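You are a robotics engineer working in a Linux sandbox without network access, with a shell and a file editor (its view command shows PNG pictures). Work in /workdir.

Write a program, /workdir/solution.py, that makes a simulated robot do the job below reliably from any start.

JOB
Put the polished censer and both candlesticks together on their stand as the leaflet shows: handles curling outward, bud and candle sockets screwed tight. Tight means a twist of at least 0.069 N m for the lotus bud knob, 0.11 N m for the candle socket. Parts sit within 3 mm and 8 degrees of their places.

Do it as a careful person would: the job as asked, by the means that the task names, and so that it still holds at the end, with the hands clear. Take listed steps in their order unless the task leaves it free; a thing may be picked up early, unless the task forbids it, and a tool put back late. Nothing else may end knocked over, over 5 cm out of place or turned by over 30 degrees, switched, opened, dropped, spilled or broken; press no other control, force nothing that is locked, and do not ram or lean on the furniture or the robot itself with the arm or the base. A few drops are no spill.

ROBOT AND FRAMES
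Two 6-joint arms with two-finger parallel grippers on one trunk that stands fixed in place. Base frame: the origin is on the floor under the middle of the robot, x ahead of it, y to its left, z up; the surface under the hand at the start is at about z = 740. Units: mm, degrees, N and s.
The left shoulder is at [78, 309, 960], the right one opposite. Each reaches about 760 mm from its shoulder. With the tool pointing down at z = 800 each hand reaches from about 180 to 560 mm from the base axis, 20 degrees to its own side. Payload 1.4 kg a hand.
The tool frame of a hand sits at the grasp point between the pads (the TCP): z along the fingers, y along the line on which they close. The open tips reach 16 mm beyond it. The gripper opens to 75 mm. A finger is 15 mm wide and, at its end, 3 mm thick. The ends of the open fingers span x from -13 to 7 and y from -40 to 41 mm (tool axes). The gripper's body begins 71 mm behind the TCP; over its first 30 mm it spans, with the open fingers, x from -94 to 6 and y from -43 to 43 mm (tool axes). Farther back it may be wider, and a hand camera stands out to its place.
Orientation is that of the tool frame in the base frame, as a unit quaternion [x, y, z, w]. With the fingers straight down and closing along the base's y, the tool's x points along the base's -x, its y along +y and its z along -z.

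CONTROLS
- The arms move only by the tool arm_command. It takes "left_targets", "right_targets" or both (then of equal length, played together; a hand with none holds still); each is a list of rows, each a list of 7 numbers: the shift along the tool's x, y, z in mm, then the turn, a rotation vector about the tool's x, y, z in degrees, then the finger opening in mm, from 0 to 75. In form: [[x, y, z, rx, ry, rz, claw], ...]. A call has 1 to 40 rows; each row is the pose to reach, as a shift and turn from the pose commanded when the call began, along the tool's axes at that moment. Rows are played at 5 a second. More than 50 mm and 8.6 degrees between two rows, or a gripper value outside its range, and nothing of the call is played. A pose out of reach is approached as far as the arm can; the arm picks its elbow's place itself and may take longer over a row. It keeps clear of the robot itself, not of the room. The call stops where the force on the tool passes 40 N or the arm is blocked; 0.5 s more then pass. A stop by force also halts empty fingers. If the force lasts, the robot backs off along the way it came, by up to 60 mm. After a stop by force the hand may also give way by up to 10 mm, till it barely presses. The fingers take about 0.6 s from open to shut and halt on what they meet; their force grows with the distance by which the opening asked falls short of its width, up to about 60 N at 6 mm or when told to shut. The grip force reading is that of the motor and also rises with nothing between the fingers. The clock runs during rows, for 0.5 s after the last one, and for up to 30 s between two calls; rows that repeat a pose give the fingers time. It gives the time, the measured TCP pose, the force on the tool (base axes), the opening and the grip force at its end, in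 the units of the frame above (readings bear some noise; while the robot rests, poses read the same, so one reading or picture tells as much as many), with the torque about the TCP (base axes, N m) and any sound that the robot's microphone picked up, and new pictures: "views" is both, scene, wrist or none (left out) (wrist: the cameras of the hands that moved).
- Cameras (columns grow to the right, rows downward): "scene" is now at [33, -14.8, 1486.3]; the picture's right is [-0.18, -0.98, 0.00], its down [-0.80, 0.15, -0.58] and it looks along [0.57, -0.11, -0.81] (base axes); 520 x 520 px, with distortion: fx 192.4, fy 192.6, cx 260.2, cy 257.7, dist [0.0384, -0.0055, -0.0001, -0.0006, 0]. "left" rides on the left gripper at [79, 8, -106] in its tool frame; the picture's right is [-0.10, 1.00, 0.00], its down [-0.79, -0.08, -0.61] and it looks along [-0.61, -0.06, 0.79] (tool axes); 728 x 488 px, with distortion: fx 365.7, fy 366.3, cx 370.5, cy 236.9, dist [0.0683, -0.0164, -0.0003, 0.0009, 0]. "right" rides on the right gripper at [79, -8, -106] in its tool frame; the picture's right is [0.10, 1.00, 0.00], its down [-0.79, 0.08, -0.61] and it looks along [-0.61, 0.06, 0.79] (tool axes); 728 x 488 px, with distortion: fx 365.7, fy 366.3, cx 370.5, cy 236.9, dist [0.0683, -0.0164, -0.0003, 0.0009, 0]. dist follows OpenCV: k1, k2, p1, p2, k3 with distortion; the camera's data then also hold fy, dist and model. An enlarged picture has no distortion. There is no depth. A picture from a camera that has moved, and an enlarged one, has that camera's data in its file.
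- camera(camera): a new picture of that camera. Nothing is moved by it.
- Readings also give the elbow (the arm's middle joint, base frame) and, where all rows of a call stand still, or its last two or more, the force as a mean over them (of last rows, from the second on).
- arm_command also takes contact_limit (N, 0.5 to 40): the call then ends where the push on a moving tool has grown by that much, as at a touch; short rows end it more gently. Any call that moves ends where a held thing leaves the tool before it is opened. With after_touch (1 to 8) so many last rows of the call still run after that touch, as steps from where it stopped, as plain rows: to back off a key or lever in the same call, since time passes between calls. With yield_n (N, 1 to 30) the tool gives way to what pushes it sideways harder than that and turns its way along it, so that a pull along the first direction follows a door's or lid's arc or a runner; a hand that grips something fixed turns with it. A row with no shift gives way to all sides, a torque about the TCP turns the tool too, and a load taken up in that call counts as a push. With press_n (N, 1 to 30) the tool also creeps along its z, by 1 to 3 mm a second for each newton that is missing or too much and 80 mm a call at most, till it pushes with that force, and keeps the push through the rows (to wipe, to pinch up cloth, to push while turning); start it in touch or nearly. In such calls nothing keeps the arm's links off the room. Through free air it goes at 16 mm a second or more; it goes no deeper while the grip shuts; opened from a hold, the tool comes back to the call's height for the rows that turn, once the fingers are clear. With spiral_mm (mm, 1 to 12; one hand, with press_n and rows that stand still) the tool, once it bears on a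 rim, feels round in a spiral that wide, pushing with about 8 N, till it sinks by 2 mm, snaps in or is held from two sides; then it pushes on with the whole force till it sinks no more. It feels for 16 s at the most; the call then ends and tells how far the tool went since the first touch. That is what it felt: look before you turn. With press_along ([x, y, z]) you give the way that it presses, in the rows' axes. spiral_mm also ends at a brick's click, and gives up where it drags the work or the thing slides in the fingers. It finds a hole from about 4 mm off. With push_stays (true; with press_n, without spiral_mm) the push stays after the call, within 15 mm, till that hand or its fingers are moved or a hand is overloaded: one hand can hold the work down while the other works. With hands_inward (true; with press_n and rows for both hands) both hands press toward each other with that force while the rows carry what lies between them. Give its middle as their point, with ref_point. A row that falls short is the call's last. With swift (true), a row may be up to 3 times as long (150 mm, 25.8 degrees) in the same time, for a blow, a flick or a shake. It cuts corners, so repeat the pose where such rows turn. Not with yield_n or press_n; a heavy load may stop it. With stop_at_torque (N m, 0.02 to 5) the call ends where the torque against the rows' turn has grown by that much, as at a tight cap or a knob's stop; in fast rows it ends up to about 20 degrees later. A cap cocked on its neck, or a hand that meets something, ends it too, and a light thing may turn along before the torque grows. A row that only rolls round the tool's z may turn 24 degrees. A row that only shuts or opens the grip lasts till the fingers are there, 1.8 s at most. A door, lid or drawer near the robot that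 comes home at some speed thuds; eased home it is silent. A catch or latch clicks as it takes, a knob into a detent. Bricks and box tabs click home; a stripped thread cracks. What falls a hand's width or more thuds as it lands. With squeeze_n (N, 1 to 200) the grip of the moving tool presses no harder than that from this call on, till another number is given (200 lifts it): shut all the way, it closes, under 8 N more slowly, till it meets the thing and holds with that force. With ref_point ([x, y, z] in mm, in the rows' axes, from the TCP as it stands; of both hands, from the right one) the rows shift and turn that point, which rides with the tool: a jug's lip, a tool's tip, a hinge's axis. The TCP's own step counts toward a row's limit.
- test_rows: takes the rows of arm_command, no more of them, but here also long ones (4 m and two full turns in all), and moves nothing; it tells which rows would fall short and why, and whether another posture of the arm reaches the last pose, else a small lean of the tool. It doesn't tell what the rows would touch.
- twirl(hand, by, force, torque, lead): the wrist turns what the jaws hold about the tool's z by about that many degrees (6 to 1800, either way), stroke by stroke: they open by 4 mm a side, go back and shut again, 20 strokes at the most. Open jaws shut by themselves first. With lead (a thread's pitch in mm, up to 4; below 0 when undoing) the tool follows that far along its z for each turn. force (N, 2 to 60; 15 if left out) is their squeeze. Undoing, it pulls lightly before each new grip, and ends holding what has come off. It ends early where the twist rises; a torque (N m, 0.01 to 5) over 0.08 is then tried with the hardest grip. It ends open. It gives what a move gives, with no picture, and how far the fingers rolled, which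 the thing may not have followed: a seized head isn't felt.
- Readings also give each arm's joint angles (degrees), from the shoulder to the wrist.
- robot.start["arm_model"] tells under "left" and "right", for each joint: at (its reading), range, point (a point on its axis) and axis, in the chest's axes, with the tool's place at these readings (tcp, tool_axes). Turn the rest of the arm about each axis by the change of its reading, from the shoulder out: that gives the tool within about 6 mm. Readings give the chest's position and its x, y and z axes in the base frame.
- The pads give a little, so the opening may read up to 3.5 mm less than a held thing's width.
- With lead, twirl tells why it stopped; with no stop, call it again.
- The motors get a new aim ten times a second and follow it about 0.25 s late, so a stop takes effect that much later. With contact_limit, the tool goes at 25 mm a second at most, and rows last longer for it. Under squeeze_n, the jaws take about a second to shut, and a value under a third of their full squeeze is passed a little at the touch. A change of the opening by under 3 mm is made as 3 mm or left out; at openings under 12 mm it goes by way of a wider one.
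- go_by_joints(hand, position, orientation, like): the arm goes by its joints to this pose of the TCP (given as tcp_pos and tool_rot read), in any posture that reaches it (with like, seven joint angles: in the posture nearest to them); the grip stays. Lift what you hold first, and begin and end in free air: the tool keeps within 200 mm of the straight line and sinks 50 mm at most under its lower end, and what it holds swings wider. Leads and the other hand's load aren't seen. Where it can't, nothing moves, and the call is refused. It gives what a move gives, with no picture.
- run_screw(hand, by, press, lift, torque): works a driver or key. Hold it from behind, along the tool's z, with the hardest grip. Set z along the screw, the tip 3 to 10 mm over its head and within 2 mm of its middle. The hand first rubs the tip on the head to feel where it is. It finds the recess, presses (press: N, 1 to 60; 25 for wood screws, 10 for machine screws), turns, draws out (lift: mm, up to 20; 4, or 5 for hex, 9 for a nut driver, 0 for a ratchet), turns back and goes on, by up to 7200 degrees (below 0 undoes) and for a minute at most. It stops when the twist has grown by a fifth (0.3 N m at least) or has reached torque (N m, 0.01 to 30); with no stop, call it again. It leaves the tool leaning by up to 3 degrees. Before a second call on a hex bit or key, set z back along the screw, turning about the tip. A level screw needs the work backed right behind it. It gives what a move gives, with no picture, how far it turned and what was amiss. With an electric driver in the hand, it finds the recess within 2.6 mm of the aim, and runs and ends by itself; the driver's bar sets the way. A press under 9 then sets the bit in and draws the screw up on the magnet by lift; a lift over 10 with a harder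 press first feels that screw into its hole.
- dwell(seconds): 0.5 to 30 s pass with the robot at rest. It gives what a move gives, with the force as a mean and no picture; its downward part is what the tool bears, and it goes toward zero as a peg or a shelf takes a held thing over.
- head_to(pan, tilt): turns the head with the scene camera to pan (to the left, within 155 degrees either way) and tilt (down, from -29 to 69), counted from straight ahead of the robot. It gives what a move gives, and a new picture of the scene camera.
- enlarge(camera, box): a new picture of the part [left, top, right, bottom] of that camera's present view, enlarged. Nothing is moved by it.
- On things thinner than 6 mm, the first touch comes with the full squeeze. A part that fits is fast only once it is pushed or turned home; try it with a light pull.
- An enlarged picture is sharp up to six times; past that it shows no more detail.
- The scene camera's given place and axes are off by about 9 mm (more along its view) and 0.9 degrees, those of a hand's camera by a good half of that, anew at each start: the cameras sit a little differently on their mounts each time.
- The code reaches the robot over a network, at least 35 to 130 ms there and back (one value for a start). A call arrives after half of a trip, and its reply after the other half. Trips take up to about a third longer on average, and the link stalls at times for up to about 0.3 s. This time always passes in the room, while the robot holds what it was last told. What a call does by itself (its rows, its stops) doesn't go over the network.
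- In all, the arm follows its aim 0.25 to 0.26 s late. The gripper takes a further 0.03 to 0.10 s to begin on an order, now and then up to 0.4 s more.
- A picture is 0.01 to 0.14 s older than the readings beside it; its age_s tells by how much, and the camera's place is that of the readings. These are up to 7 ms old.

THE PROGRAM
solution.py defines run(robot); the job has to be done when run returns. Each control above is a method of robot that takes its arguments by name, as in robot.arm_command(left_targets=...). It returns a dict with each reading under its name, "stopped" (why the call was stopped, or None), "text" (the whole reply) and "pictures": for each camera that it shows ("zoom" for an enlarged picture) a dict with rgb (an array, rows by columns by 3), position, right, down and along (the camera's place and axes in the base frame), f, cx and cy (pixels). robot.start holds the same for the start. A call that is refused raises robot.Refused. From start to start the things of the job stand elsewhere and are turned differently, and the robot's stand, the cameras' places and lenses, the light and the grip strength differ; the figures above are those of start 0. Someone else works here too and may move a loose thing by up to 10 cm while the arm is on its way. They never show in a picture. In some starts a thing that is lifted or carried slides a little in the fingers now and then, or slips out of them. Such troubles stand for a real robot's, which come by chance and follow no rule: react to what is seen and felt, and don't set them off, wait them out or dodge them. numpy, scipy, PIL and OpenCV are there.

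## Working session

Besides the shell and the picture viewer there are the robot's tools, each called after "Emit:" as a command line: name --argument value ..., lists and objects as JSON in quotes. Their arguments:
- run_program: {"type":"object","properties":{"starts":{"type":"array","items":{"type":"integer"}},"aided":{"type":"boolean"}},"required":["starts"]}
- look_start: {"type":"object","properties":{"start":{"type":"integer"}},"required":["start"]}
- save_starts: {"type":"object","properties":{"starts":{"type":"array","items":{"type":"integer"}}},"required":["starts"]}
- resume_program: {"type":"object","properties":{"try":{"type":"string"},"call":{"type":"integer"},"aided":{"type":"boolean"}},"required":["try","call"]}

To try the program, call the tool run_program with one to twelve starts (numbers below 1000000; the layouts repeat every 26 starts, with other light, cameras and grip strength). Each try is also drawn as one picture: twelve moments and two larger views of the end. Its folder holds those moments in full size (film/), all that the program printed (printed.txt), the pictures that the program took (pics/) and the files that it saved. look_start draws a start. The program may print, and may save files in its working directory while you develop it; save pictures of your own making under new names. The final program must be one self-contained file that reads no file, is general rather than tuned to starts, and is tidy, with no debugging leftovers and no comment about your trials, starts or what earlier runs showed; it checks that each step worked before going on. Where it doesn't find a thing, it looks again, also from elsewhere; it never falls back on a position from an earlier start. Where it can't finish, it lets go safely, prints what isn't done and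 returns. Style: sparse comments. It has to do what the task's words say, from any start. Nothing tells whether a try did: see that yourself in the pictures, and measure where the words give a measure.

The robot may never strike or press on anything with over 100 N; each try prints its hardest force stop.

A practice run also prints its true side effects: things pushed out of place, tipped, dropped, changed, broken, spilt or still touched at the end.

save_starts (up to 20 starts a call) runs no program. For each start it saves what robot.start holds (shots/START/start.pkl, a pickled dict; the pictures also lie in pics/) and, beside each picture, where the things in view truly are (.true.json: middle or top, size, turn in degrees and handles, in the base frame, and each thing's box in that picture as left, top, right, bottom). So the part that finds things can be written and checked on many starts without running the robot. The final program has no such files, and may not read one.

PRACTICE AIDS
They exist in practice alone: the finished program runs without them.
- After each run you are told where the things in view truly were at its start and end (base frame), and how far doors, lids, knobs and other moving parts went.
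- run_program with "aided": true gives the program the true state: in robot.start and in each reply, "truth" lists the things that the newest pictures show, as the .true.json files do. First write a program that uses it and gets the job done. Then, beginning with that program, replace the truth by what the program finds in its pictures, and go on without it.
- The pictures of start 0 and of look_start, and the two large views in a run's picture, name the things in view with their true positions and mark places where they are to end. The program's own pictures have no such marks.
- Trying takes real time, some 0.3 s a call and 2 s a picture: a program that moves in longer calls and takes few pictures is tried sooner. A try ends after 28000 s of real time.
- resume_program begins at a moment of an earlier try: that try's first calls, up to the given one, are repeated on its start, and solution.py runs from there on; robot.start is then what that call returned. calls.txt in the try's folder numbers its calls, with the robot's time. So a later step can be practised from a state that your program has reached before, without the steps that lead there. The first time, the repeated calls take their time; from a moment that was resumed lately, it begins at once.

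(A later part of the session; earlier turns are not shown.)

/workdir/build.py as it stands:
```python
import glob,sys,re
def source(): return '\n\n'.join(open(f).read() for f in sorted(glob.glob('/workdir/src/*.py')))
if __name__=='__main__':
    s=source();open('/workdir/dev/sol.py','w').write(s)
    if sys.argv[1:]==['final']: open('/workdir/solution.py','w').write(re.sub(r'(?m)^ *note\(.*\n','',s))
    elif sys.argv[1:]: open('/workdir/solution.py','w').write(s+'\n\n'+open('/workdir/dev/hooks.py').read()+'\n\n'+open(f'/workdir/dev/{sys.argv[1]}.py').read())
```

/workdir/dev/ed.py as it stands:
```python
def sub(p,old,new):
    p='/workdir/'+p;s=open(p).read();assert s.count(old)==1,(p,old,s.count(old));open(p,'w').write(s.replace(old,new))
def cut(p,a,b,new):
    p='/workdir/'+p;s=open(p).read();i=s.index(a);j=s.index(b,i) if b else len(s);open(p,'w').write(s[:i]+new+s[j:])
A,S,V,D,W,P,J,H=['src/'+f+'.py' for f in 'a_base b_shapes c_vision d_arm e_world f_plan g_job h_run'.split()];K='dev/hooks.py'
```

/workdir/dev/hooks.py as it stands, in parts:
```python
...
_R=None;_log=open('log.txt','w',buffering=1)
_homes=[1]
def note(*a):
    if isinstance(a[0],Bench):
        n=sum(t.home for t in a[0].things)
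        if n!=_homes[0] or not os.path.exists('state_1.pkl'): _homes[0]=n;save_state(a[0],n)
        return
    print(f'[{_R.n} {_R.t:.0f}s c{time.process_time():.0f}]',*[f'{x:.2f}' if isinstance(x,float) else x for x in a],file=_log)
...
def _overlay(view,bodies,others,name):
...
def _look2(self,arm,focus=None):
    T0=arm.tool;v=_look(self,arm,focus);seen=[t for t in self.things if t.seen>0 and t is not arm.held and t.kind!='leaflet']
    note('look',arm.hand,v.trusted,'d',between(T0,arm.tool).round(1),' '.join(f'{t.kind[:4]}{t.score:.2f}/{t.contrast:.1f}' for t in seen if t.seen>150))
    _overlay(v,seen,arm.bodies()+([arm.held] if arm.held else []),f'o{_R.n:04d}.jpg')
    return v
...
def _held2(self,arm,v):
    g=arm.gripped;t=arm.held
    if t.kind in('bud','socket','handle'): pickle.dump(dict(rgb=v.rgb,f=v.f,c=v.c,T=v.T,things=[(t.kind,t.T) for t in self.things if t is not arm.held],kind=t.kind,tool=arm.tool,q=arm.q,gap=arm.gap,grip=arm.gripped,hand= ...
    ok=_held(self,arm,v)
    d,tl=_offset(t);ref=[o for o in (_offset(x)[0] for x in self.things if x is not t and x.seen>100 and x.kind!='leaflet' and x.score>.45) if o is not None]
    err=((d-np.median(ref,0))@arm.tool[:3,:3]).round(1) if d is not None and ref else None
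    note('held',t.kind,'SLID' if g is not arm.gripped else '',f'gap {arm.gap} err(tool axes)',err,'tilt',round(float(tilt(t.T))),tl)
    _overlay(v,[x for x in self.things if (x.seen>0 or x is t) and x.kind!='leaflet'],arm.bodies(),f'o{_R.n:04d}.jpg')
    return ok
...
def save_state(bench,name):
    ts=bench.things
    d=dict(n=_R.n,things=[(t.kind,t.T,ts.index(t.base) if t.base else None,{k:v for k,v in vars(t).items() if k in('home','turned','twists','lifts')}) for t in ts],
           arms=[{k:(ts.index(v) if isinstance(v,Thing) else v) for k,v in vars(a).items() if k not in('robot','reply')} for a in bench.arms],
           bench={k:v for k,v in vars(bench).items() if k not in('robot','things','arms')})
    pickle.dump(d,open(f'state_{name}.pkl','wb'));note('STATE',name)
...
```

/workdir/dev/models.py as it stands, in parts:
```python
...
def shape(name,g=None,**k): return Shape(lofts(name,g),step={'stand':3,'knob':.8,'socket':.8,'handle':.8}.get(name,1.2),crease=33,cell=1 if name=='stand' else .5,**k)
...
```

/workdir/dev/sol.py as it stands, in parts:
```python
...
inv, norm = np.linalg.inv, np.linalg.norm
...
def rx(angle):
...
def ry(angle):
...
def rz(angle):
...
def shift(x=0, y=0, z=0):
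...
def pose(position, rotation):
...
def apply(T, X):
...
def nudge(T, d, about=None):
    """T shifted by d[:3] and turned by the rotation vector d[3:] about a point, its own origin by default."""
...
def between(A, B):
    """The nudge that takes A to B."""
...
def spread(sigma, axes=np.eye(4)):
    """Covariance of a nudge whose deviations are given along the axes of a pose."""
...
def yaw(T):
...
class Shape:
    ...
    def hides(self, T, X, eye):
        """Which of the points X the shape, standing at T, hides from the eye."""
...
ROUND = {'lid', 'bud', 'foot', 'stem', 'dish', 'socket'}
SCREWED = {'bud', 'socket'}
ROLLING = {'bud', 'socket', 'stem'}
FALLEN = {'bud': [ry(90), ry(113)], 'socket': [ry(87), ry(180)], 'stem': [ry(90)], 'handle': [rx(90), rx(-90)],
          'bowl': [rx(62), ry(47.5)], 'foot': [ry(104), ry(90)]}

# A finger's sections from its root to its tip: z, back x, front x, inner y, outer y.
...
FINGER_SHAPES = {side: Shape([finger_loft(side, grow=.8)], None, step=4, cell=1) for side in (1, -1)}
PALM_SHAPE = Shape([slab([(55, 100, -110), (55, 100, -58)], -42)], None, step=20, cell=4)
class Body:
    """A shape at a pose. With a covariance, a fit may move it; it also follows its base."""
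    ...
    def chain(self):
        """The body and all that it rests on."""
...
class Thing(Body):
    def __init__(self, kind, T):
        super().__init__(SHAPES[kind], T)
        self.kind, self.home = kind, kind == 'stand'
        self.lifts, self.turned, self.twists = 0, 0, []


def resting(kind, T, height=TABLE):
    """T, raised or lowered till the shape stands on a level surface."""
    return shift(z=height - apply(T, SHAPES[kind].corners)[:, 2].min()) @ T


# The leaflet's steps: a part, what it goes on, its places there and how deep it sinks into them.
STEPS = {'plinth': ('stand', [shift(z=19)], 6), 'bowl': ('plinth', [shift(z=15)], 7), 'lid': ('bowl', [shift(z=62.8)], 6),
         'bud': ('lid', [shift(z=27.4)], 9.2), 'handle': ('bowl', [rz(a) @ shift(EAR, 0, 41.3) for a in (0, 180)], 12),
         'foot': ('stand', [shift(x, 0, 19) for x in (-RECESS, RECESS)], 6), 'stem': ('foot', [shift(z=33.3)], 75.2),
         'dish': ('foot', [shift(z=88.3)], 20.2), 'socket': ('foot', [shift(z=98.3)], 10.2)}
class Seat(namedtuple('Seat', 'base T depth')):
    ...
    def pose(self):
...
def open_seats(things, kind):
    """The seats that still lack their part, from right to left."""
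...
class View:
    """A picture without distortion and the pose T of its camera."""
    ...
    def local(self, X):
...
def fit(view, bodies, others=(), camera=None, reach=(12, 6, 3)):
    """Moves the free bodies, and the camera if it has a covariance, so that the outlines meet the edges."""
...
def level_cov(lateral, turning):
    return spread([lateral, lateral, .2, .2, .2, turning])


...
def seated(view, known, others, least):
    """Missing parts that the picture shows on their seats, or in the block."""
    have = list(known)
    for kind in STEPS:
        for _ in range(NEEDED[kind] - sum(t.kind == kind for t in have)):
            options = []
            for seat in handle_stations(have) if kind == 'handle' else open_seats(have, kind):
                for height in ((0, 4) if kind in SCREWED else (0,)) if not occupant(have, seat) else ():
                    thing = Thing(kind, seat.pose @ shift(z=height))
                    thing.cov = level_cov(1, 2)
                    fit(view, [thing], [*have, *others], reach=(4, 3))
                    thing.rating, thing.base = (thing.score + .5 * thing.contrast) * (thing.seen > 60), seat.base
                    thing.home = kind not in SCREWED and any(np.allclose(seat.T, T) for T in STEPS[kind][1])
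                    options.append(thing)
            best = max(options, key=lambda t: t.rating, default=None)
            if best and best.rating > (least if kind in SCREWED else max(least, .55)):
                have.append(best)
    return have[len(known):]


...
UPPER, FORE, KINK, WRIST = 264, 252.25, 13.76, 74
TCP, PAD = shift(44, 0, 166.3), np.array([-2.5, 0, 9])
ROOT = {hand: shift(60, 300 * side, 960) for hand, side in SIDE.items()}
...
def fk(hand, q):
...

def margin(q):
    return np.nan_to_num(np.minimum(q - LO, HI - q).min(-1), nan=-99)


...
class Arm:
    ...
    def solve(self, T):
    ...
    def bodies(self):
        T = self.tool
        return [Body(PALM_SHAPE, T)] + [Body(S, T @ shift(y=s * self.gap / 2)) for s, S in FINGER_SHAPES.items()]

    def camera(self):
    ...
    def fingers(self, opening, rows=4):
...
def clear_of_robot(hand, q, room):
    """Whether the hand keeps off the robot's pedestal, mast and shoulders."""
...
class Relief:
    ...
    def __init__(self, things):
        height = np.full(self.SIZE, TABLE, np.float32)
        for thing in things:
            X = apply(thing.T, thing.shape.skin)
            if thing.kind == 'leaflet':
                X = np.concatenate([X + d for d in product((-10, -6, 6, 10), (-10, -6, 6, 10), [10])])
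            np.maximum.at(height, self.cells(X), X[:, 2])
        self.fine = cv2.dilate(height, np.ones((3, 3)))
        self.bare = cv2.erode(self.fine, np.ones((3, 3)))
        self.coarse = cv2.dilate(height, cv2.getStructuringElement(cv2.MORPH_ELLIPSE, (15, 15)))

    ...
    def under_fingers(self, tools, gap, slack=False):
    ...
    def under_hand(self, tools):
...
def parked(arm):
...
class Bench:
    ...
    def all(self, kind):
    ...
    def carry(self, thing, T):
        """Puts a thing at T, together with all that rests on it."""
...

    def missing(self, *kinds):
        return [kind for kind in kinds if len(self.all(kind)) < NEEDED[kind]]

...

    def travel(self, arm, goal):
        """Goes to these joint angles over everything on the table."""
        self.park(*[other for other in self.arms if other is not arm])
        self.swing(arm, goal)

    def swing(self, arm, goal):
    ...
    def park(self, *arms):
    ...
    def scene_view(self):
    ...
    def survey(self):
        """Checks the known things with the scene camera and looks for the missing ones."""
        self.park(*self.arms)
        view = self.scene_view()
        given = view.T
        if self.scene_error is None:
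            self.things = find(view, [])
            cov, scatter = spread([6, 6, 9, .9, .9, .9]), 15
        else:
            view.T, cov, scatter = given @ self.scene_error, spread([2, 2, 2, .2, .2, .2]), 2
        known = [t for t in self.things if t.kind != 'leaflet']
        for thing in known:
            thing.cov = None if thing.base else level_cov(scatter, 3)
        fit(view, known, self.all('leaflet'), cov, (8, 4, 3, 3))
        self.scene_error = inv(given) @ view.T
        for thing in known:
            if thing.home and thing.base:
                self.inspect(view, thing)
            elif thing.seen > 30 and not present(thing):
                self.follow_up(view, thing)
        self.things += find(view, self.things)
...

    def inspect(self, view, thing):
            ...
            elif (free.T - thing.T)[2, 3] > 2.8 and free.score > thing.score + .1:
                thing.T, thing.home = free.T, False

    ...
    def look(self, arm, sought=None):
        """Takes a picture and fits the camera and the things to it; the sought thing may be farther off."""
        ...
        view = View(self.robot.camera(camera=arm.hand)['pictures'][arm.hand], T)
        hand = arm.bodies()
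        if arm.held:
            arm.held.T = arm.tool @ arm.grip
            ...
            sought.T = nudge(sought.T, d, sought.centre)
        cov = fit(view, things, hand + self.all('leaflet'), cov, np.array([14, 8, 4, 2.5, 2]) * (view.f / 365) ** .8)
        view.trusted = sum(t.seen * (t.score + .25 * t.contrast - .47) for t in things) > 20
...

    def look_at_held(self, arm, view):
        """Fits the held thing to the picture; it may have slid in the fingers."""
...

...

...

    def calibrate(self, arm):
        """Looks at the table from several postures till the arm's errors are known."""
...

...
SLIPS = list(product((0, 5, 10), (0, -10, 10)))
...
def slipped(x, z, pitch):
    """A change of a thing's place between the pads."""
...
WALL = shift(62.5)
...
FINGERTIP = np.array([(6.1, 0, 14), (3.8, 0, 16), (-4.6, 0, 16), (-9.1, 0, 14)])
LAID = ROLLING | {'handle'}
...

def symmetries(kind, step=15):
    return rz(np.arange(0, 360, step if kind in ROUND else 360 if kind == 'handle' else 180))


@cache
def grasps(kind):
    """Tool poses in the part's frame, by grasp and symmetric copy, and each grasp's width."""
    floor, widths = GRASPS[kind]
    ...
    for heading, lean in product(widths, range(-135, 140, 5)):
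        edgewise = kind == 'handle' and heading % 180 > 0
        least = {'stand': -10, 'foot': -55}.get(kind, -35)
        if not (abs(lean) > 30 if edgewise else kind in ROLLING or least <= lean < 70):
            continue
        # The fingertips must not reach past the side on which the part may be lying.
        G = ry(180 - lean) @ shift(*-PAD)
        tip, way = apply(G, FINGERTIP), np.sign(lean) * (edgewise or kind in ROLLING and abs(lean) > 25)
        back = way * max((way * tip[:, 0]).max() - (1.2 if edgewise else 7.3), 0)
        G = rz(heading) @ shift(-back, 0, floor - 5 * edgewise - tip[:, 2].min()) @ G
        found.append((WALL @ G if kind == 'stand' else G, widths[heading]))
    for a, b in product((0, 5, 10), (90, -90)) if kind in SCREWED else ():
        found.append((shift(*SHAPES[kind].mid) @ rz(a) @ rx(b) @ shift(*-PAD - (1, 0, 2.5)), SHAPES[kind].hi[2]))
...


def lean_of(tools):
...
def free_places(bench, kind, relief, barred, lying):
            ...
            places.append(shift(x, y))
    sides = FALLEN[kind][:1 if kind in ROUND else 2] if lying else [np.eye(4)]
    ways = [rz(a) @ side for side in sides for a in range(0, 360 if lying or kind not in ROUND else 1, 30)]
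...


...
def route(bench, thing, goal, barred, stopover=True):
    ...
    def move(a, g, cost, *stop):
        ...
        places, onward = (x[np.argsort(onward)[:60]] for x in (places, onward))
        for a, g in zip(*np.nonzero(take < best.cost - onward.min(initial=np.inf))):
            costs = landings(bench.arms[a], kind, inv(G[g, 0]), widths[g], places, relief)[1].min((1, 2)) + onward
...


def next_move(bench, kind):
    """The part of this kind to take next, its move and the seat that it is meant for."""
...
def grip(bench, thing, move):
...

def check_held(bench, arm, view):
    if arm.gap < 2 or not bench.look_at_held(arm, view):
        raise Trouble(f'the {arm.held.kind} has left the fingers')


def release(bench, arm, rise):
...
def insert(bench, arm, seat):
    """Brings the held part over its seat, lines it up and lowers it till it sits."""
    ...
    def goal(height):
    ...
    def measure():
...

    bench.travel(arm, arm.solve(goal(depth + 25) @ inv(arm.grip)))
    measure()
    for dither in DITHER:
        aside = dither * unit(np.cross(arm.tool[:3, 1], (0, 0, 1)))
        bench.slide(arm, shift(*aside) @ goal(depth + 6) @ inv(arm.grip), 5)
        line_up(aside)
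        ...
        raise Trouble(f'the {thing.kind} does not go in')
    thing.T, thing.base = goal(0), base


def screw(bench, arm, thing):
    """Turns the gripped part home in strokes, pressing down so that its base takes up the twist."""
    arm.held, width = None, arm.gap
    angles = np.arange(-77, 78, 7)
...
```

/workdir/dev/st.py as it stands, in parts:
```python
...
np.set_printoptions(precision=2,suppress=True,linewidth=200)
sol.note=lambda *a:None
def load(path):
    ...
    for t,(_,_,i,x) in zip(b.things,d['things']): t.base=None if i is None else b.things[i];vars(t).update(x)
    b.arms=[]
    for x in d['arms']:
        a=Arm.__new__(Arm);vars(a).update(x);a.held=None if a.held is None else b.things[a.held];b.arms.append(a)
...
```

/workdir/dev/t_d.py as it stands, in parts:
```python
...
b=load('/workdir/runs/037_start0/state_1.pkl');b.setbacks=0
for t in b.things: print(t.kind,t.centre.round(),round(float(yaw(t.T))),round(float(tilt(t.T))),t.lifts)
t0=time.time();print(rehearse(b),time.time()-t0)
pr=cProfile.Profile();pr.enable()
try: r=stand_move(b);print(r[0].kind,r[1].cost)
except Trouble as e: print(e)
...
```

View /tmp/m.png

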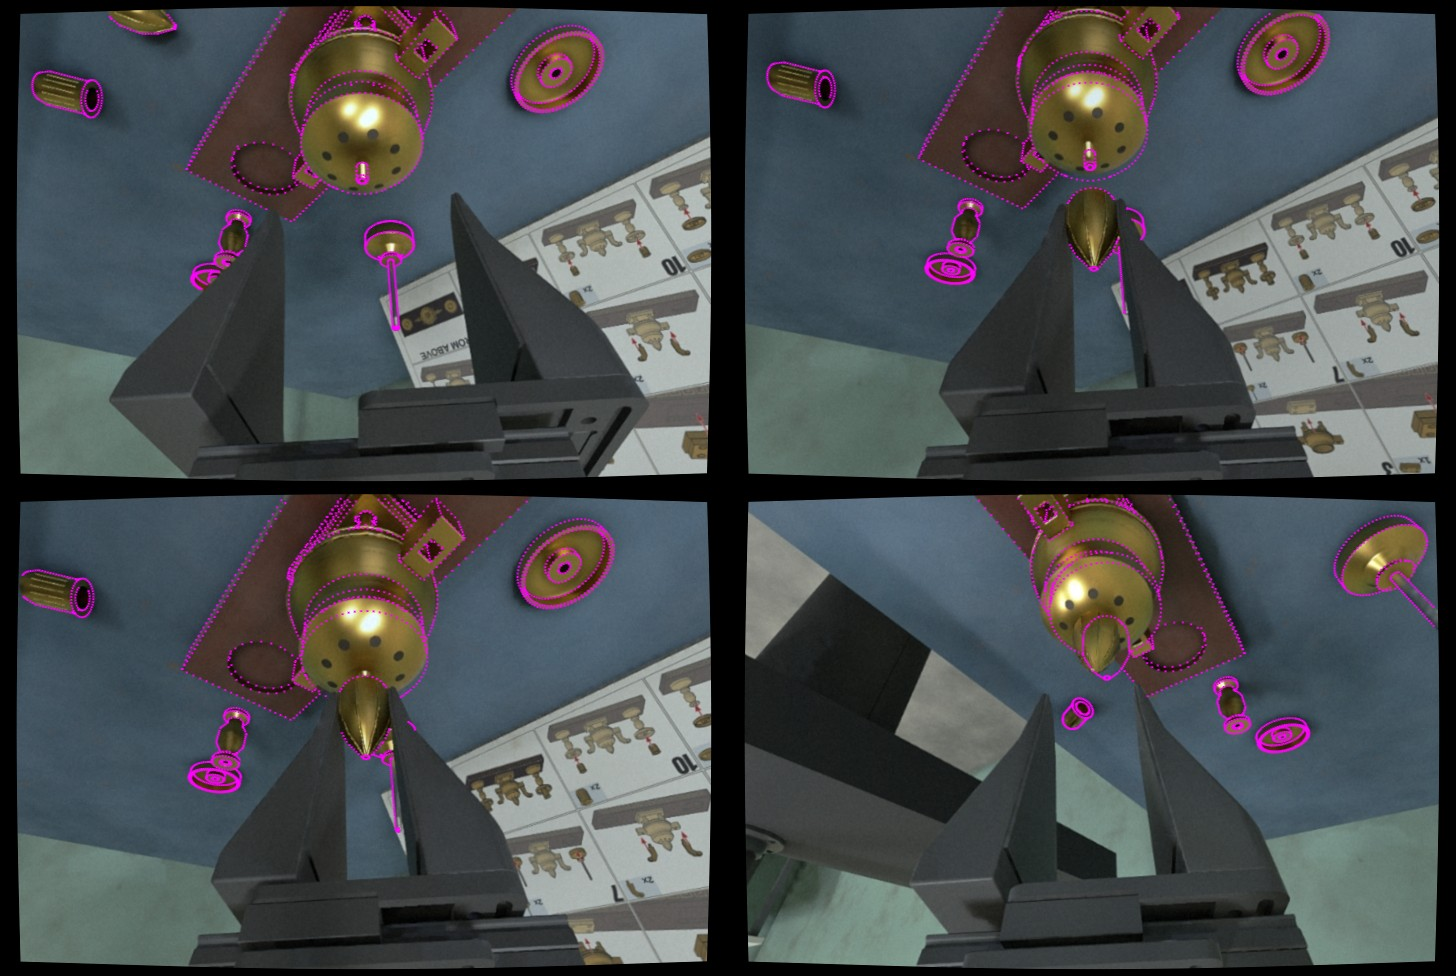

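```bash
cd /workdir
sed -n '/^\[451 /,/^\[612 /p' runs/040_start1/log.txt | grep "entry\|seated\|held" | sed 's/s c[0-9]*//; s/held handle//; s/err(tool axes)//' | cut -c1-90 | awk 'NR<=42'; sed -n '/^\[451 /,/^\[500 /p' runs/040_start1/log.txt | grep "look" | cut -c1-170| head -5
```

```text
[453 689]   gap 5.2  [ 0.3  0.6 -0.7] tilt 1 1
[456 696]   gap 5.2  [-1.8 -0.6  1.5] tilt 2 1
[458 698]   gap 5.2  [-1.7 -0.6  1. ] tilt 1 0
[473 716]   gap 5.2  [-1.9 -0.4  1.5] tilt 1 1
[476 718]   gap 5.2  [-1.5 -0.3  1.4] tilt 1 0
[481 725] entry [-0.7  -0.11 -2.3   0.02  0.11 -0.08]
[482 725]   gap 5.2  [-1.7 -0.7  2.3] tilt 1 0
[482 725] entry [-0.7  -0.76 -1.03 -0.13 -0.01 -0.29]
[486 729]   gap 5.2  [-2.2 -0.2  1.4] tilt 1 0
[488 731]   gap 5.2  [-1.8 -0.6  1.1] tilt 1 0
[491 735] entry [ 0.39 -0.05 -1.68  0.7   0.48  0.02]
[492 735]   gap 5.2  [-1.5 -0.2  2.1] tilt 1 1
[492 735] entry [ 0.69 -0.32 -0.82  0.46  0.22 -0.01]
[496 739]   gap 5.2  [ 0.1 -0.5 -1.8] tilt 1 4
[506 750]  SLID gap 5.2  [-0.1 -0.4 -3.5] tilt 10 3
[513 758]   gap 5.2  [-0.6 -0.5 -3.1] tilt 3 12
[522 769] entry [-0.71 -1.73 -1.06 -1.76 -1.87 -0.66]
[523 769]   gap 5.2  [-1.1 -0.3 -1.9] tilt 2 12
[523 769] entry [-1.07 -1.63  0.44 -1.92 -1.78 -1.46]
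[527 774]   gap 5.2  [ 0.1  0.3 -2.8] tilt 1 14
[540 788]   gap 5.2  [ 0.6 -0.6 -2.4] tilt 2 14
[550 799]   gap 5.2  [ 0.4 -0.5 -3.2] tilt 1 14
[559 811] entry [ 0.16  1.34 -0.78  0.44 -0.37 -0.45]
[560 811]   gap 5.2  [-1.2 -0.7 -2.4] tilt 1 14
[560 811] entry [ 0.4   1.12  0.33  0.16 -0.3  -0.24]
[564 815]   gap 5.2  [ 0.5 -0.7 -2.7] tilt 1 14
[570 821]   gap 5.2  [ 0.2 -0.6 -2.9] tilt 0 13
[578 831] entry [-0.41 -2.72 -0.77  0.38  0.06 -0.33]
[579 831]   gap 5.2  [ 0.6  0.1 -2.3] tilt 1 14
[579 831] entry [ 0.   -3.04  0.2   0.18 -0.02 -0.29]
[583 836]   gap 5.2  [ 0.5  0.  -3.1] tilt 1 14
[589 842]   gap 5.2  [-0.2 -0.2 -2.7] tilt 1 13
[602 857]   gap 5.2  [ 0.3 -0.2 -2.8] tilt 1 13
[609 866] entry [-0.73  1.8  -1.05  0.49  0.49  0.12]
[610 866]   gap 5.2  [-0.3  0.1 -1.4] tilt 1 13
[610 866] entry [ 0.14  0.84  0.32 -0.69  0.6   0.92]
[453 689s c45] look left True d [-0.5  0.4 -1.1 -0.1 -0.  -0.1] bloc0.77/1.0 stan0.69/1.0 hand0.53/0.8
[456 696s c46] look left True d [-0.  -0.1  0.5  0.2 -0.2  0.1] stan0.77/0.9 sock0.70/1.0 bud0.57/0.0 bowl0.22/0.2 lid0.76/0.7
[458 698s c46] look left True d [-0.4 -0.3 -0.7 -0.   0.1 -0.1] stan0.78/0.9 sock0.69/1.0 bud0.54/0.2 bowl0.19/0.4 lid0.79/0.7
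[473 716s c47] look left True d [ 0.5  0.2  0.5 -0.  -0.1  0.1] stan0.82/0.9 sock0.66/1.0 bud0.54/0.1 bowl0.20/0.5 lid0.81/0.6
[476 718s c47] look left True d [-0.   0.1  0.1  0.  -0.   0. ] stan0.82/0.9 sock0.70/1.0 bud0.52/0.1 bowl0.22/0.5 lid0.82/0.6
```

```bash
cd /workdir && sed -n '/^\[381 /,/^\[470 /p' runs/040_start4/log.txt | grep "entry\|seated\|held\|TROU" | sed 's/s c[0-9]*//; s/held handle//; s/err(tool axes)//' | cut -c1-90 | awk 'NR<=42'; sed -n '/^\[381 /,/^\[422 /p' runs/040_start4/log.txt | grep "look" | cut -c1-170| head -5
```

```text
[383 582]   gap 5.3  [-0.7  1.   0.1] tilt 1 0
[386 589]   gap 5.3  [-1.  -0.7  1.2] tilt 1 0
[388 591]   gap 5.3  [-1.1 -0.8  2. ] tilt 1 0
[395 599]  SLID gap 5.3  [-1.  -0.4 -0.3] tilt 9 1
[410 617]   gap 5.3  [-1.6 -0.2 -0.4] tilt 5 7
[421 630] entry [-0.3  -0.91 -2.15 -3.39 -2.65 -0.17]
[422 630]   gap 5.3  [-1.7 -0.1  0.1] tilt 4 7
[422 630] entry [-0.27 -2.2  -1.03 -3.51 -2.85 -0.13]
[422 630] TROUBLE the left arm cannot reach that far [([409.0, -70.0, 854.0], -88.0, 7), (
[429 642]   gap 5.3  [-2.2  0.8 -0.9] tilt 1 9
[431 644]   gap 5.3  [-2.2  1.3 -1.3] tilt 0 9
[435 648]   gap 5.3  [-2.2  0.8 -1.7] tilt 0 8
[441 656] entry [ 0.18  0.3  -0.31  0.13  0.65  0.05]
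[442 656]   gap 5.3  [-2.3  0.5 -1.5] tilt 1 9
[442 656] entry [ 1.11 -0.18  0.21  0.11  0.76 -0.02]
[446 660]   gap 5.3  [-3.   0.7 -1.5] tilt 1 8
[451 665]   gap 5.3  [-2.8  1.2 -1.9] tilt 2 8
[456 672] entry [ 0.29 -0.72  0.14  0.13 -0.22  0.01]
[457 672]   gap 5.3  [-2.2  0.8 -1.6] tilt 1 9
[457 672] entry [-0.05  0.34  0.42  0.46  1.02  0.05]
[461 676]   gap 5.3  [-2.7  1.3 -1.9] tilt 0 8
[464 679]   gap 5.3  [-2.   1.5 -2.1] tilt 1 7
[467 683] entry [ 1.52 -1.12  0.05  0.31  0.31 -0.25]
[468 683]   gap 5.3  [-2.2  1.1 -1.7] tilt 0 8
[468 683] entry [ 2.07 -0.66  0.41  0.18  0.51 -0.11]
[472 688]   gap 5.3  [-2.   1.4 -1.8] tilt 1 8
[481 698]   gap 5.3  [-2.8  0.9 -2. ] tilt 2 7
[486 704] entry [-1.25 -0.63  0.54  0.36 -0.42 -0.09]
[487 704]  SLID gap 5.3  [-1.9  0.7  1.2] tilt 10 8
[487 704] entry [-5.65  1.18  0.6   2.68  9.86  0.36]
[491 708]   gap 5.3  [-2.4  1.1  0.8] tilt 1 2
[502 720]   gap 5.3  [-1.4  1.3  0.3] tilt 2 3
[507 727] entry [ 2.87 -0.84 -0.03  0.25 -0.57  0.22]
[508 727]   gap 5.3  [-1.8  1.4  0.5] tilt 1 3
[508 727] entry [ 3.45 -0.44  0.39  0.17 -0.56  0.13]
[512 731]   gap 5.3  [-2.   0.9  0.8] tilt 1 2
[521 741]   gap 5.3  [-2.   1.7  0.5] tilt 2 3
[525 747] entry [-2.67 -0.21 -0.02  0.29 -0.1   0.13]
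[526 747]   gap 5.3  [-1.7  0.9  1.1] tilt 0 2
[526 747] entry [-2.2   0.47  0.34  0.38  0.56  0.11]
[573 801]   gap 5.3  [-2.6  1.7  1.7] tilt 0 0
[576 808]   gap 5.3  [-0.5 -0.4  1.8] tilt 1 2
[383 582s c35] look left True d [-0.3  0.5 -0.7  0.2  0.   0. ] bloc0.72/1.0 stan0.67/1.0 hand0.52/0.9
[386 589s c35] look left True d [1.2 0.4 0.4 0.2 0.1 0.1] stan0.80/0.9 foot0.78/1.0 dish0.73/0.7 bowl0.65/0.4 bud0.48/0.3 lid0.81/0.7
[388 591s c35] look left True d [ 0.2  0.3 -0.6  0.1  0.1  0.1] stan0.80/0.8 foot0.80/1.0 dish0.72/0.7 bowl0.46/0.2 bud0.55/0.3 lid0.77/0.4
[395 599s c36] look left True d [ 0.1 -0.3  0.6 -0.1 -0.1 -0. ] stan0.83/0.9 foot0.78/1.0 dish0.72/0.7 bowl0.52/0.2 bud0.53/0.2 lid0.81/0.6
[410 617s c37] look left True d [-0.4 -0.2  0.1 -0.1  0.  -0.1] stan0.81/0.8 foot0.79/1.0 dish0.70/0.7 bowl0.45/0.3 bud0.51/0.2 lid0.79/0.5
```

```bash
cd /workdir && cat > /tmp/e.py <<'EOF'
import sys;sys.path.insert(0,'/workdir/dev')
from ed import *
# 1 exact level + settle
sub(V,"return spread([lateral, lateral, .2, .2, .2, turning])","return spread([lateral, lateral, .001, .001, .001, turning])")
sub(S,"""        self.lifts, self.turned, self.twists = 0, 0, []
""","""        self.lifts, self.turned, self.twists = 0, 0, []

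    def sit(self, base, place):
        self.T, self.base, self.place = base.T @ place, base, place
        self.home = self.kind not in SCREWED and any(
            base.kind == STEPS[self.kind][0] and abs(T @ symmetries(self.kind) - place).max((1, 2)).min() < .01
            for T in STEPS[self.kind][1])


def symmetries(kind):
    return rz(np.arange(0, 360, 15 if kind in ROUND else 360 if kind == 'handle' else 180))
""")
cut(P,"def symmetries","@cache\ndef grasps","")
sub(V,"""                    thing = Thing(kind, seat.pose @ shift(z=height))
                    thing.cov = level_cov(1, 2)
""","""                    thing = Thing(kind, seat.pose)
                    thing.sit(seat.base, seat.T @ shift(z=height))
                    thing.cov = level_cov(1, 2)
""")
sub(V,"""                    thing.rating, thing.base = (thing.score + .5 * thing.contrast) * (thing.seen > 60), seat.base
                    thing.home = kind not in SCREWED and any(np.allclose(seat.T, T) for T in STEPS[kind][1])
""","""                    thing.rating = (thing.score + .5 * thing.contrast) * (thing.seen > 60)
""")
sub(W,"""    def missing(self""","""    def settle(self):
        \"\"\"Draws each seated part back toward its seat, so that the errors of fits do not add up.\"\"\"
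        for thing in sorted(self.things, key=lambda t: len(t.chain())):
            if thing.base:
                self.carry(thing, nudge(thing.T, .4 * between(thing.T, thing.base.T @ thing.place)))

    def missing(self""")
sub(W,"""        view = self.scene_view()
        given = view.T
""","""        self.settle()
        view = self.scene_view()
        given = view.T
""")
sub(W,"thing.T, thing.home = free.T, False","thing.sit(thing.base, inv(thing.base.T) @ free.T)")
sub(J,"    thing.T, thing.base = goal(0), base\n","    thing.sit(base, place)\n")
sub(J,"""        screw(bench, arm, thing)
    thing.home = move.places is None
""","""        screw(bench, arm, thing)
        thing.home = True
""")
# 3 handle on edge
sub(S,"'handle': [rx(90), rx(-90)],\n          'bowl': [rx(62), ry(47.5)], 'foot': [ry(104), ry(90)]}","'bowl': [rx(62), ry(47.5)],\n          'handle': [rx(90), rx(-90), ry(68.5), ry(-94)], 'foot': [ry(104), ry(90)]}")
cut(P,"        edgewise = kind == 'handle' and heading","        found.append((WALL","""        edgewise = kind == 'handle' and heading % 180 > 0
        least = {'stand': -10, 'foot': -55}.get(kind, -35)
        if not (abs(lean) > 30 if edgewise else kind in LAID or least <= lean < 70):
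            continue
        # The fingertips must not reach past the side on which the part may be lying.
        G = ry(180 - lean) @ shift(*-PAD)
        tip, way = apply(G, FINGERTIP), np.sign(lean) * (kind in LAID and abs(lean) > 25)
        back = way * max((way * tip[:, 0]).max() - (1.2 if edgewise else 4.7 if kind == 'handle' else 7.3), 0)
        G = rz(heading) @ shift(-back, 0, floor - 5 * edgewise - tip[:, 2].min()) @ G
        G = shift(2.2) @ G if kind == 'handle' else G
""")
sub(P,"sides = FALLEN[kind][:1 if kind in ROUND else 2] if lying else [np.eye(4)]","sides = FALLEN[kind][:1 if kind in ROUND else 3] if lying else [np.eye(4)]")
sub(P,"np.nonzero(take < best.cost - onward.min(initial=np.inf))","np.nonzero(take + onward.min(initial=np.inf) < best.cost)")
# 4 side view
sub(D,"def margin(q):",'''def skeleton(hand, q):
    """Points along the forearm and the hand."""
    T, q = fk(hand, q), np.moveaxis(q, -1, 0)
    fore = ROOT[hand] @ rz(q[0]) @ shift(20) @ ry(q[1]) @ shift(z=UPPER) @ ry(q[2] - KINK)
    return np.concatenate([apply(fore, np.linspace(0, (0, 0, FORE), 4)),
                           apply(T, np.array([(-44, 0, -166), (-44, 0, -90), (0, 0, 0), (70, 0, -106)]))], -2)


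def margin(q):''')
sub(W,"""    def travel(self, arm, goal):
        \"\"\"Goes to these joint angles over everything on the table.\"\"\"
        self.park(*[other for other in self.arms if other is not arm])
""","""    def other(self, arm):
        return self.arms[arm is self.arms[0]]

    def travel(self, arm, goal):
        \"\"\"Goes to these joint angles over everything on the table.\"\"\"
        self.park(self.other(arm))
""")
cut(W,"        hand = arm.bodies()\n        if arm.held:","        for thing in things:\n            thing.score = thing.seen","""        hand, far_hand = arm.bodies(), self.other(arm).bodies()
        things = [t for t in self.things if t not in hand + far_hand and t.kind != 'leaflet']
        self.settle()
""")
sub(W,"cov = fit(view, things, hand + self.all('leaflet'), cov, np.array([14, 8, 4, 2.5, 2]) * (view.f / 365) ** .8)","cov = fit(view, things, hand + far_hand + self.all('leaflet'), cov, (14, 8, 4, 2.5, 2))")
sub(D,"""        T = self.tool
        return [Body(PALM_SHAPE, T)] + [Body(S, T @ shift(y=s * self.gap / 2)) for s, S in FINGER_SHAPES.items()]
""","""        \"\"\"The hand and what it holds.\"\"\"
        T = self.tool
        hand = [Body(PALM_SHAPE, T)] + [Body(S, T @ shift(y=s * self.gap / 2)) for s, S in FINGER_SHAPES.items()]
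        if self.held:
            self.held.T = T @ self.grip
            hand.append(self.held)
        return hand
""")
cut(W,"    def look_at_held","    def calibrate",'''    def fit_held(self, arm, view, reach, sunk, pitch, cov):
        """The held thing as the picture shows it, starting from a guess at how it has slid."""
        thing, tool, pivot = arm.held, arm.tool, np.eye(6)
        pivot[:3, 3:] = np.radians(np.cross(apply(tool, arm.grip[:3, 3]) - apply(tool, PAD), np.eye(3)))
        body = Body(thing.shape, shift(z=-sunk) @ tool @ slipped(0, 0, pitch) @ arm.gripped, pivot @ cov @ pivot.T)
        fit(view, [body], [t for t in self.things + arm.bodies() if t is not thing], reach=reach)
        body.worth = body.seen * (body.score - .3)
        return body

    def look_at_held(self, arm, view):
        """Fits the held thing to the picture of its own hand; it may have slid in the fingers."""
        tool, turning = arm.tool, arm.held.kind != 'handle'
        reach = np.array([14, 8, 4, 2, 1]) * (view.f / view.local(arm.held.centre)[2] / 2.6) ** .5 + 1
        best = self.fit_held(arm, view, reach, 0, 0, spread((.9, .4, .9, 1, 1.5, 1), tool))
        sliding = spread((1, .4, 1, 1.5, 4 if turning else 1, 1.5), tool) + spread((0, 0, 3, 0, 0, 0))
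        slid = max((self.fit_held(arm, view, reach, sunk, pitch * turning, sliding)
                    for sunk, pitch in SLIPS[:1 if best.score > .5 else None]), key=lambda b: b.worth)
        note('fits', best.worth, best.score, between(arm.gripped, inv(tool) @ best.T).round(1), slid.worth, slid.score, between(arm.gripped, inv(tool) @ slid.T).round(1))
        if slid.seen > 110 and slid.worth > 1.25 * best.worth + 12:
            best, arm.gripped = slid, inv(tool) @ slid.T
        arm.held.T, arm.grip = best.T, inv(tool) @ best.T
        return best.score > .3 or best.seen < 110

    def viewpoint(self, arm):
        """Joint angles from which the other hand's camera sees the held thing across the fingers."""
        helper, relief, n = self.other(arm), self.relief(), 4000
        target = apply(arm.tool @ arm.grip, np.array([(0, 0, -25.), (0, 0, 0), (0, 0, 10)]))
        side, off, height, far, heading, lean = self.rng.uniform((0, -55, 12, 220, -35, -5), (2, 55, 50, 520, 35, 50), (n, 6)).T
        facing = rz(yaw(arm.tool) + 90 + 180 * np.floor(side) + off)
        eyes = shift(*target[0]) @ facing @ ry(height) @ shift(-far)
        tools = shift(*eyes[:, :3, 3].T) @ facing @ rz(heading) @ ry(180 - lean) @ shift(*-helper.mount[:3, 3])
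        x, y, z = apply(inv(tools @ helper.mount), target[:1])[:, 0].T
        q = helper.solve(tools)
        cost = (off / 20) ** 2 + (height / 35) ** 2 + (far / 300) ** 2 + (20 / margin(q)) ** 2
        cost[(margin(q) < 4) | (abs(x) > .6 * z) | (abs(y + .15 * z) > .25 * z)] = np.inf
        for i in np.argsort(cost)[:np.isfinite(cost).sum()]:
            apart = skeleton(helper.hand, np.linspace(helper.q, q[i], 8))[..., None, :] - skeleton(arm.hand, arm.q)
            blockers = [t for t in self.things + arm.bodies() if t is not arm.held]
            blockers += [Body(S, tools[i] @ shift(y=s * 37)) for s, S in FINGER_SHAPES.items()]
            if (norm(apart, axis=-1).min() > 150 and clear_of_robot(helper.hand, q[i], 15)
                    and min(relief.under_fingers(tools[i], 75), relief.under_hand(tools[i])) > 35
                    and not any(b.shape.hides(b.T, target + (0, 0, 3), eyes[i, :3, 3]).any() for b in blockers)):
                note('viewpoint', helper.hand, off[i], height[i], far[i], q[i].round())
                return q[i]
        return None

    def watch(self, arm):
        """Brings the other hand's camera to bear on the held thing, if it can."""
        helper, q = self.other(arm), self.viewpoint(arm)
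        if q is None:
            return False
        helper.opening = 75
        self.swing(helper, q)
        return self.look(helper).trusted

    def look_across(self, arm, base):
        """Measures the held thing against its base in the other hand's enlarged picture."""
        helper = self.other(arm)
        T = helper.tool @ helper.mount
        x, y, z = apply(inv(T), apply(arm.tool @ arm.grip, np.array([0, 0, 10])))
        centre, half = (370, 237) + 366 * np.array([x, y]) / z, 366 * 65 / z
        box = np.r_[centre - half, centre + half].clip(0, (728, 488) * 2)
        view = View(self.robot.enlarge(camera=helper.hand, box=box.astype(int).tolist())['pictures']['zoom'], T)
        reach = np.array([4, 2.4, 1.2, .6, .4]) * view.f / z
        stack = [t for t in self.things if t is not arm.held and base in t.chain()]
        for thing in stack:
            thing.cov = None
        fit(view, stack, arm.bodies(), spread((1.5, 1.5, .5, .1, .1, .1), T), reach)
        sliding = spread((3, .25, 3, 1, 5, 1), arm.tool)
        best = max((self.fit_held(arm, view, reach, *slip, sliding) for slip in SLIPS), key=lambda b: b.worth)
        note('across', base.score, best.score, best.seen, between(T, view.T).round(1), between(arm.grip, inv(arm.tool) @ best.T).round(1), across=(view, stack + [best], arm))
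        if min(base.score, best.score) > .35:
            arm.grip = arm.gripped = inv(arm.tool) @ best.T

''')
sub(J,"""        check_held(bench, arm, view)

    def height""","""        check_held(bench, arm, view)
        if watched:
            bench.look_across(arm, base)

    def height""")
sub(J,"""    bench.travel(arm, arm.solve(goal(depth + 25) @ inv(arm.grip)))
    measure()
""","""    bench.travel(arm, arm.solve(goal(depth + 25) @ inv(arm.grip)))
    # A hand's camera sees a handle between its fingers only edge-on.
    watched = thing.kind == 'handle' and bench.watch(arm)
    measure()
""")
sub(K,"def note(*a):\n","def note(*a,across=None):\n    if across: _overlay(across[0],across[1],[b for b in across[2].bodies() if b is not across[2].held],f'a{_R.n:04d}.jpg');pickle.dump(dict(rgb=across[0].rgb,f=across[0].f,c=across[0].c,T=across[0].T,bodies=[(getattr(b,'kind','handle'),b.T) for b in across[1]],tool=across[2].tool,gap=across[2].gap),open(f'across{_R.n:04d}.pkl','wb'))\n")
sub(K,"if k in('home','turned','twists','lifts')","if k in('home','turned','twists','lifts','place')")
sub(K,"_overlay(v,seen,arm.bodies()+([arm.held] if arm.held else []),","_overlay(v,seen,arm.bodies(),")
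sub(K,"and x.kind!='leaflet'],arm.bodies(),","and x.kind!='leaflet'],arm.bodies()[:3],")
sub(K,"    if t.kind in('bud','socket','handle'): pickle.dump","    if 0: pickle.dump")
sub('dev/st.py',"    b.arms=[]\n","    for t in b.things:\n        if t.base and not hasattr(t,'place'): t.place=inv(t.base.T)@t.T\n    b.arms=[]\n")
sub('dev/st.py',"sol.note=lambda *a:None","sol.note=lambda *a,**k:None")
EOF
python /tmp/e.py && python build.py x1 && grep -n "symmetries(" src/*.py | cut -c1-140 && cat > dev/t_vp.py <<'EOF'
import sys;sys.path.insert(0,'/workdir/dev')
from st import *
import sol,glob
sol.note=lambda *a,**k:print('     ',*[round(x) if isinstance(x,float) else x for x in a]) if a[0]=='viewpoint' else None
for f in sys.argv[1:]:
    b=load('/workdir/runs/'+f);b.setbacks=0
    for a in b.arms: a.held=None
    print(f,b.all('stand')[0].centre.round(),round(float(yaw(b.all('stand')[0].T))),b.all('block')[0].centre.round())
    for i in range(6):
        if not open_seats(b.things,'handle'): break
        try: t,m,s=next_move(b,'handle')
        except Trouble as e: print(e);break
        arm=m.arm;seat=m.places or s
        for a in b.arms: a.q=parked(a)
        arm.held,arm.grip,arm.gap,t.base=t,inv(m.tool),6,None
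        arm.q=arm.solve(shift(z=37)@seat.pose@m.tool);t0=time.time()
        print('  ',arm.hand,seat.base.kind,seat.pose[:3,3].round(),round(m.cost,1),'lean',lean_of(arm.tool).round(),arm.q.round())
        q=b.viewpoint(arm)
        if q is None: print('      NONE',round(time.time()-t0,1))
        arm.held=None;t.sit(seat.base,seat.T)
EOF
OPENBLAS_NUM_THREADS=1 python dev/t_vp.py 040_start1/state_5.pkl 040_start4/state_5.pkl 040_start6/state_4.pkl 040_start8/state_4.pkl 037_start12/state_5.pkl 037_start11/state_4.pkl
```

```text
src/b_shapes.py:182:            base.kind == STEPS[self.kind][0] and abs(T @ symmetries(self.kind) - place).max((1, 2)).min() < .01
src/b_shapes.py:186:def symmetries(kind):
src/f_plan.py:34:    return symmetries(kind) @ np.array([G for G, _ in found])[:, None], np.array([width for _, width in found])
src/f_plan.py:112:    tools = (places[:, None] @ symmetries(kind) @ inv(grip) @ shift(*PAD))[:, :, None] @ ry(slants) @ shift(*-PAD)
src/g_job.py:64:    poses = T @ symmetries(thing.kind)
040_start1/state_5.pkl [426.  84. 752.] 90 [490. 373. 751.]
   left bowl [418.  40. 815.] 0.7 lean 10.0 [-36.  41.  68.  63.  12.  55.]
      viewpoint right 7 20 392 [ 77.  14. 103.  46.  32.  61.]
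   left bowl [426. 128. 815.] 3.0 lean 0.0 [ -18.   29.   88.   59.    3. -107.]
      viewpoint right 19 19 370 [ 74.  16. 102.  48.  43.  69.]
040_start4/state_5.pkl [418. -12. 752.] 95 [455. 295. 751.]
   left bowl [419. -55. 814.] 1.2 lean 20.0 [-44.  49.  56.  60.  15.  41.]
      viewpoint right 7 22 293 [ 45.  -5. 133.  41.  29.  63.]
no handle is within reach
040_start6/state_4.pkl [432. 160. 752.] 90 [615. 518. 751.]
   left bowl [430. 205. 814.] 10.4 lean 35.0 [-3. 26. 95. 57. 36. 86.]
      viewpoint right 13 18 332 [75. 39. 72. 54. 46. 65.]
   left bowl [432. 117. 814.] 2.6 lean 25.0 [-20.  30.  87.  54.  25.  67.]
      viewpoint right 8 17 379 [77. 24. 95. 46. 37. 60.]
   left bowl [430. 205. 814.] 9.7 lean 35.0 [-3. 26. 95. 57. 36. 86.]
      viewpoint right 18 21 343 [75. 31. 83. 27. 26. 26.]
   left bowl [430. 205. 814.] 1.9 lean 10.0 [-14.  29.  89.  62.  11.  75.]
      viewpoint right 14 18 385 [76. 37. 74. 60. 31. 67.]
040_start8/state_4.pkl [430.   4. 752.] 90 [481. 408. 751.]
   left bowl [432. -40. 815.] 1.0 lean 20.0 [-42.  47.  57.  60.  13.  46.]
      viewpoint right 13 20 315 [ 51.  -4. 133.  28.  24.  43.]
   left block [477. 436. 750.] 6.9 lean 10.0 [16. 42. 82. 56.  8. 99.]
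      viewpoint right 32 18 503 [76. 39. 75. 47. 38. 60.]
   left bowl [429.  48. 815.] 1.1 lean 10.0 [-36.  39.  71.  62.   7.  53.]
      viewpoint right 9 21 376 [ 75.   5. 113.  45.  41.  65.]
037_start12/state_5.pkl [374. 139. 753.] 84 [524. 303. 751.]
   left bowl [370.  95. 815.] 0.8 lean 10.0 [-34.  28.  89.  61.  10.  64.]
      viewpoint right 20 24 302 [ 70.  15. 107.  58.  36.  90.]
   left bowl [379. 183. 815.] 1.8 lean 10.0 [-18.  22.  99.  65.  -9. -99.]
      viewpoint right 37 22 382 [ 73.  13. 107.  44.  24.  54.]
037_start11/state_4.pkl [435. -12. 753.] 89 [510. 354. 751.]
   left bowl [434. -57. 815.] 2.1 lean 25.0 [-41.  50.  54.  62.  17.  51.]
      viewpoint right 3 19 343 [ 71.  -4. 128.  37.  37.  66.]
   left block [494. 331. 750.] 11.9 lean 35.0 [ 11.  28. 112.  17.  23.  43.]
      viewpoint right 1 13 356 [56. 42. 92.  3. 16. 23.]
   left bowl [435.  31. 815.] 0.9 lean 10.0 [-36.  45.  61.  70.   7.  57.]
      viewpoint right 12 26 322 [ 63.   8. 110.  45.  29.  65.]
```

```bash
cd /workdir && cat > dev/chaos.json <<'EOF'
{"1": {"stem": 0.1, "socket": 0.4}, "4": {"handle": 0.3, "socket": 0.1}, "6": {"foot": 0.1, "stem": 0.1, "dish": 0.1}, "8": {"handle": 0.4, "foot":0.4}}
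EOF
python build.py x7 && cd dev && OPENBLAS_NUM_THREADS=1 python t_find.py 2>&1 | grep missing | cut -c1-200
```

```text
0 5.0s missing {} leaf1.20 stan1.12 bloc1.09 hand1.11 hand1.07 dish1.23 bowl1.18 foot1.03 stem1.11 lid1.20 sock1.15 plin1.20 sock1.13 dish1.29 foot1.08 stem1.16 bud1.08
3 4.3s missing {} leaf1.23 stan1.29 bloc1.17 hand1.07 hand1.04 bowl1.21 dish1.26 foot1.08 foot1.04 sock1.17 dish1.29 sock1.24 bud1.20 stem1.18 lid1.27 plin1.28 stem1.18
5 4.2s missing {} leaf1.24 stan1.16 bloc1.16 hand1.07 hand1.04 stem1.18 bowl1.19 sock1.22 stem1.13 sock1.23 plin1.27 bud1.20 dish1.32 dish1.24 foot1.10 lid1.22 foot1.01
7 4.4s missing {} leaf0.83 bloc1.10 stan1.27 hand1.13 hand1.09 sock1.18 stem1.14 dish1.29 dish1.27 foot1.05 lid1.20 bud1.14 plin1.21 bowl1.20 stem1.14 sock1.17 foot1.05
9 4.5s missing {} leaf1.03 bloc1.10 stan1.21 hand1.07 hand1.02 stem1.07 plin1.17 dish1.19 bud1.15 foot1.02 stem1.13 lid1.14 dish1.30 bowl1.17 foot1.02 sock1.08 sock1.20
10 4.4s missing {} leaf0.97 bloc1.04 stan1.29 hand1.06 hand1.06 lid1.22 dish1.27 foot1.02 foot1.11 stem1.13 bowl1.21 stem1.17 bud1.10 plin1.27 dish1.27 sock1.11 sock1.15
12 4.8s missing {} leaf1.34 stan1.22 bloc1.03 hand1.04 hand1.00 foot1.02 plin1.18 stem1.12 bowl1.15 bud1.20 sock1.07 foot1.01 dish1.23 dish1.27 sock1.08 lid1.19 stem1.15
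14 4.4s missing {} leaf1.23 bloc1.18 stan1.31 hand1.06 hand1.05 sock1.24 dish1.31 foot1.05 dish1.31 stem1.19 foot1.11 bud1.23 sock1.17 bowl1.22 stem1.19 plin1.26 lid1.26
```

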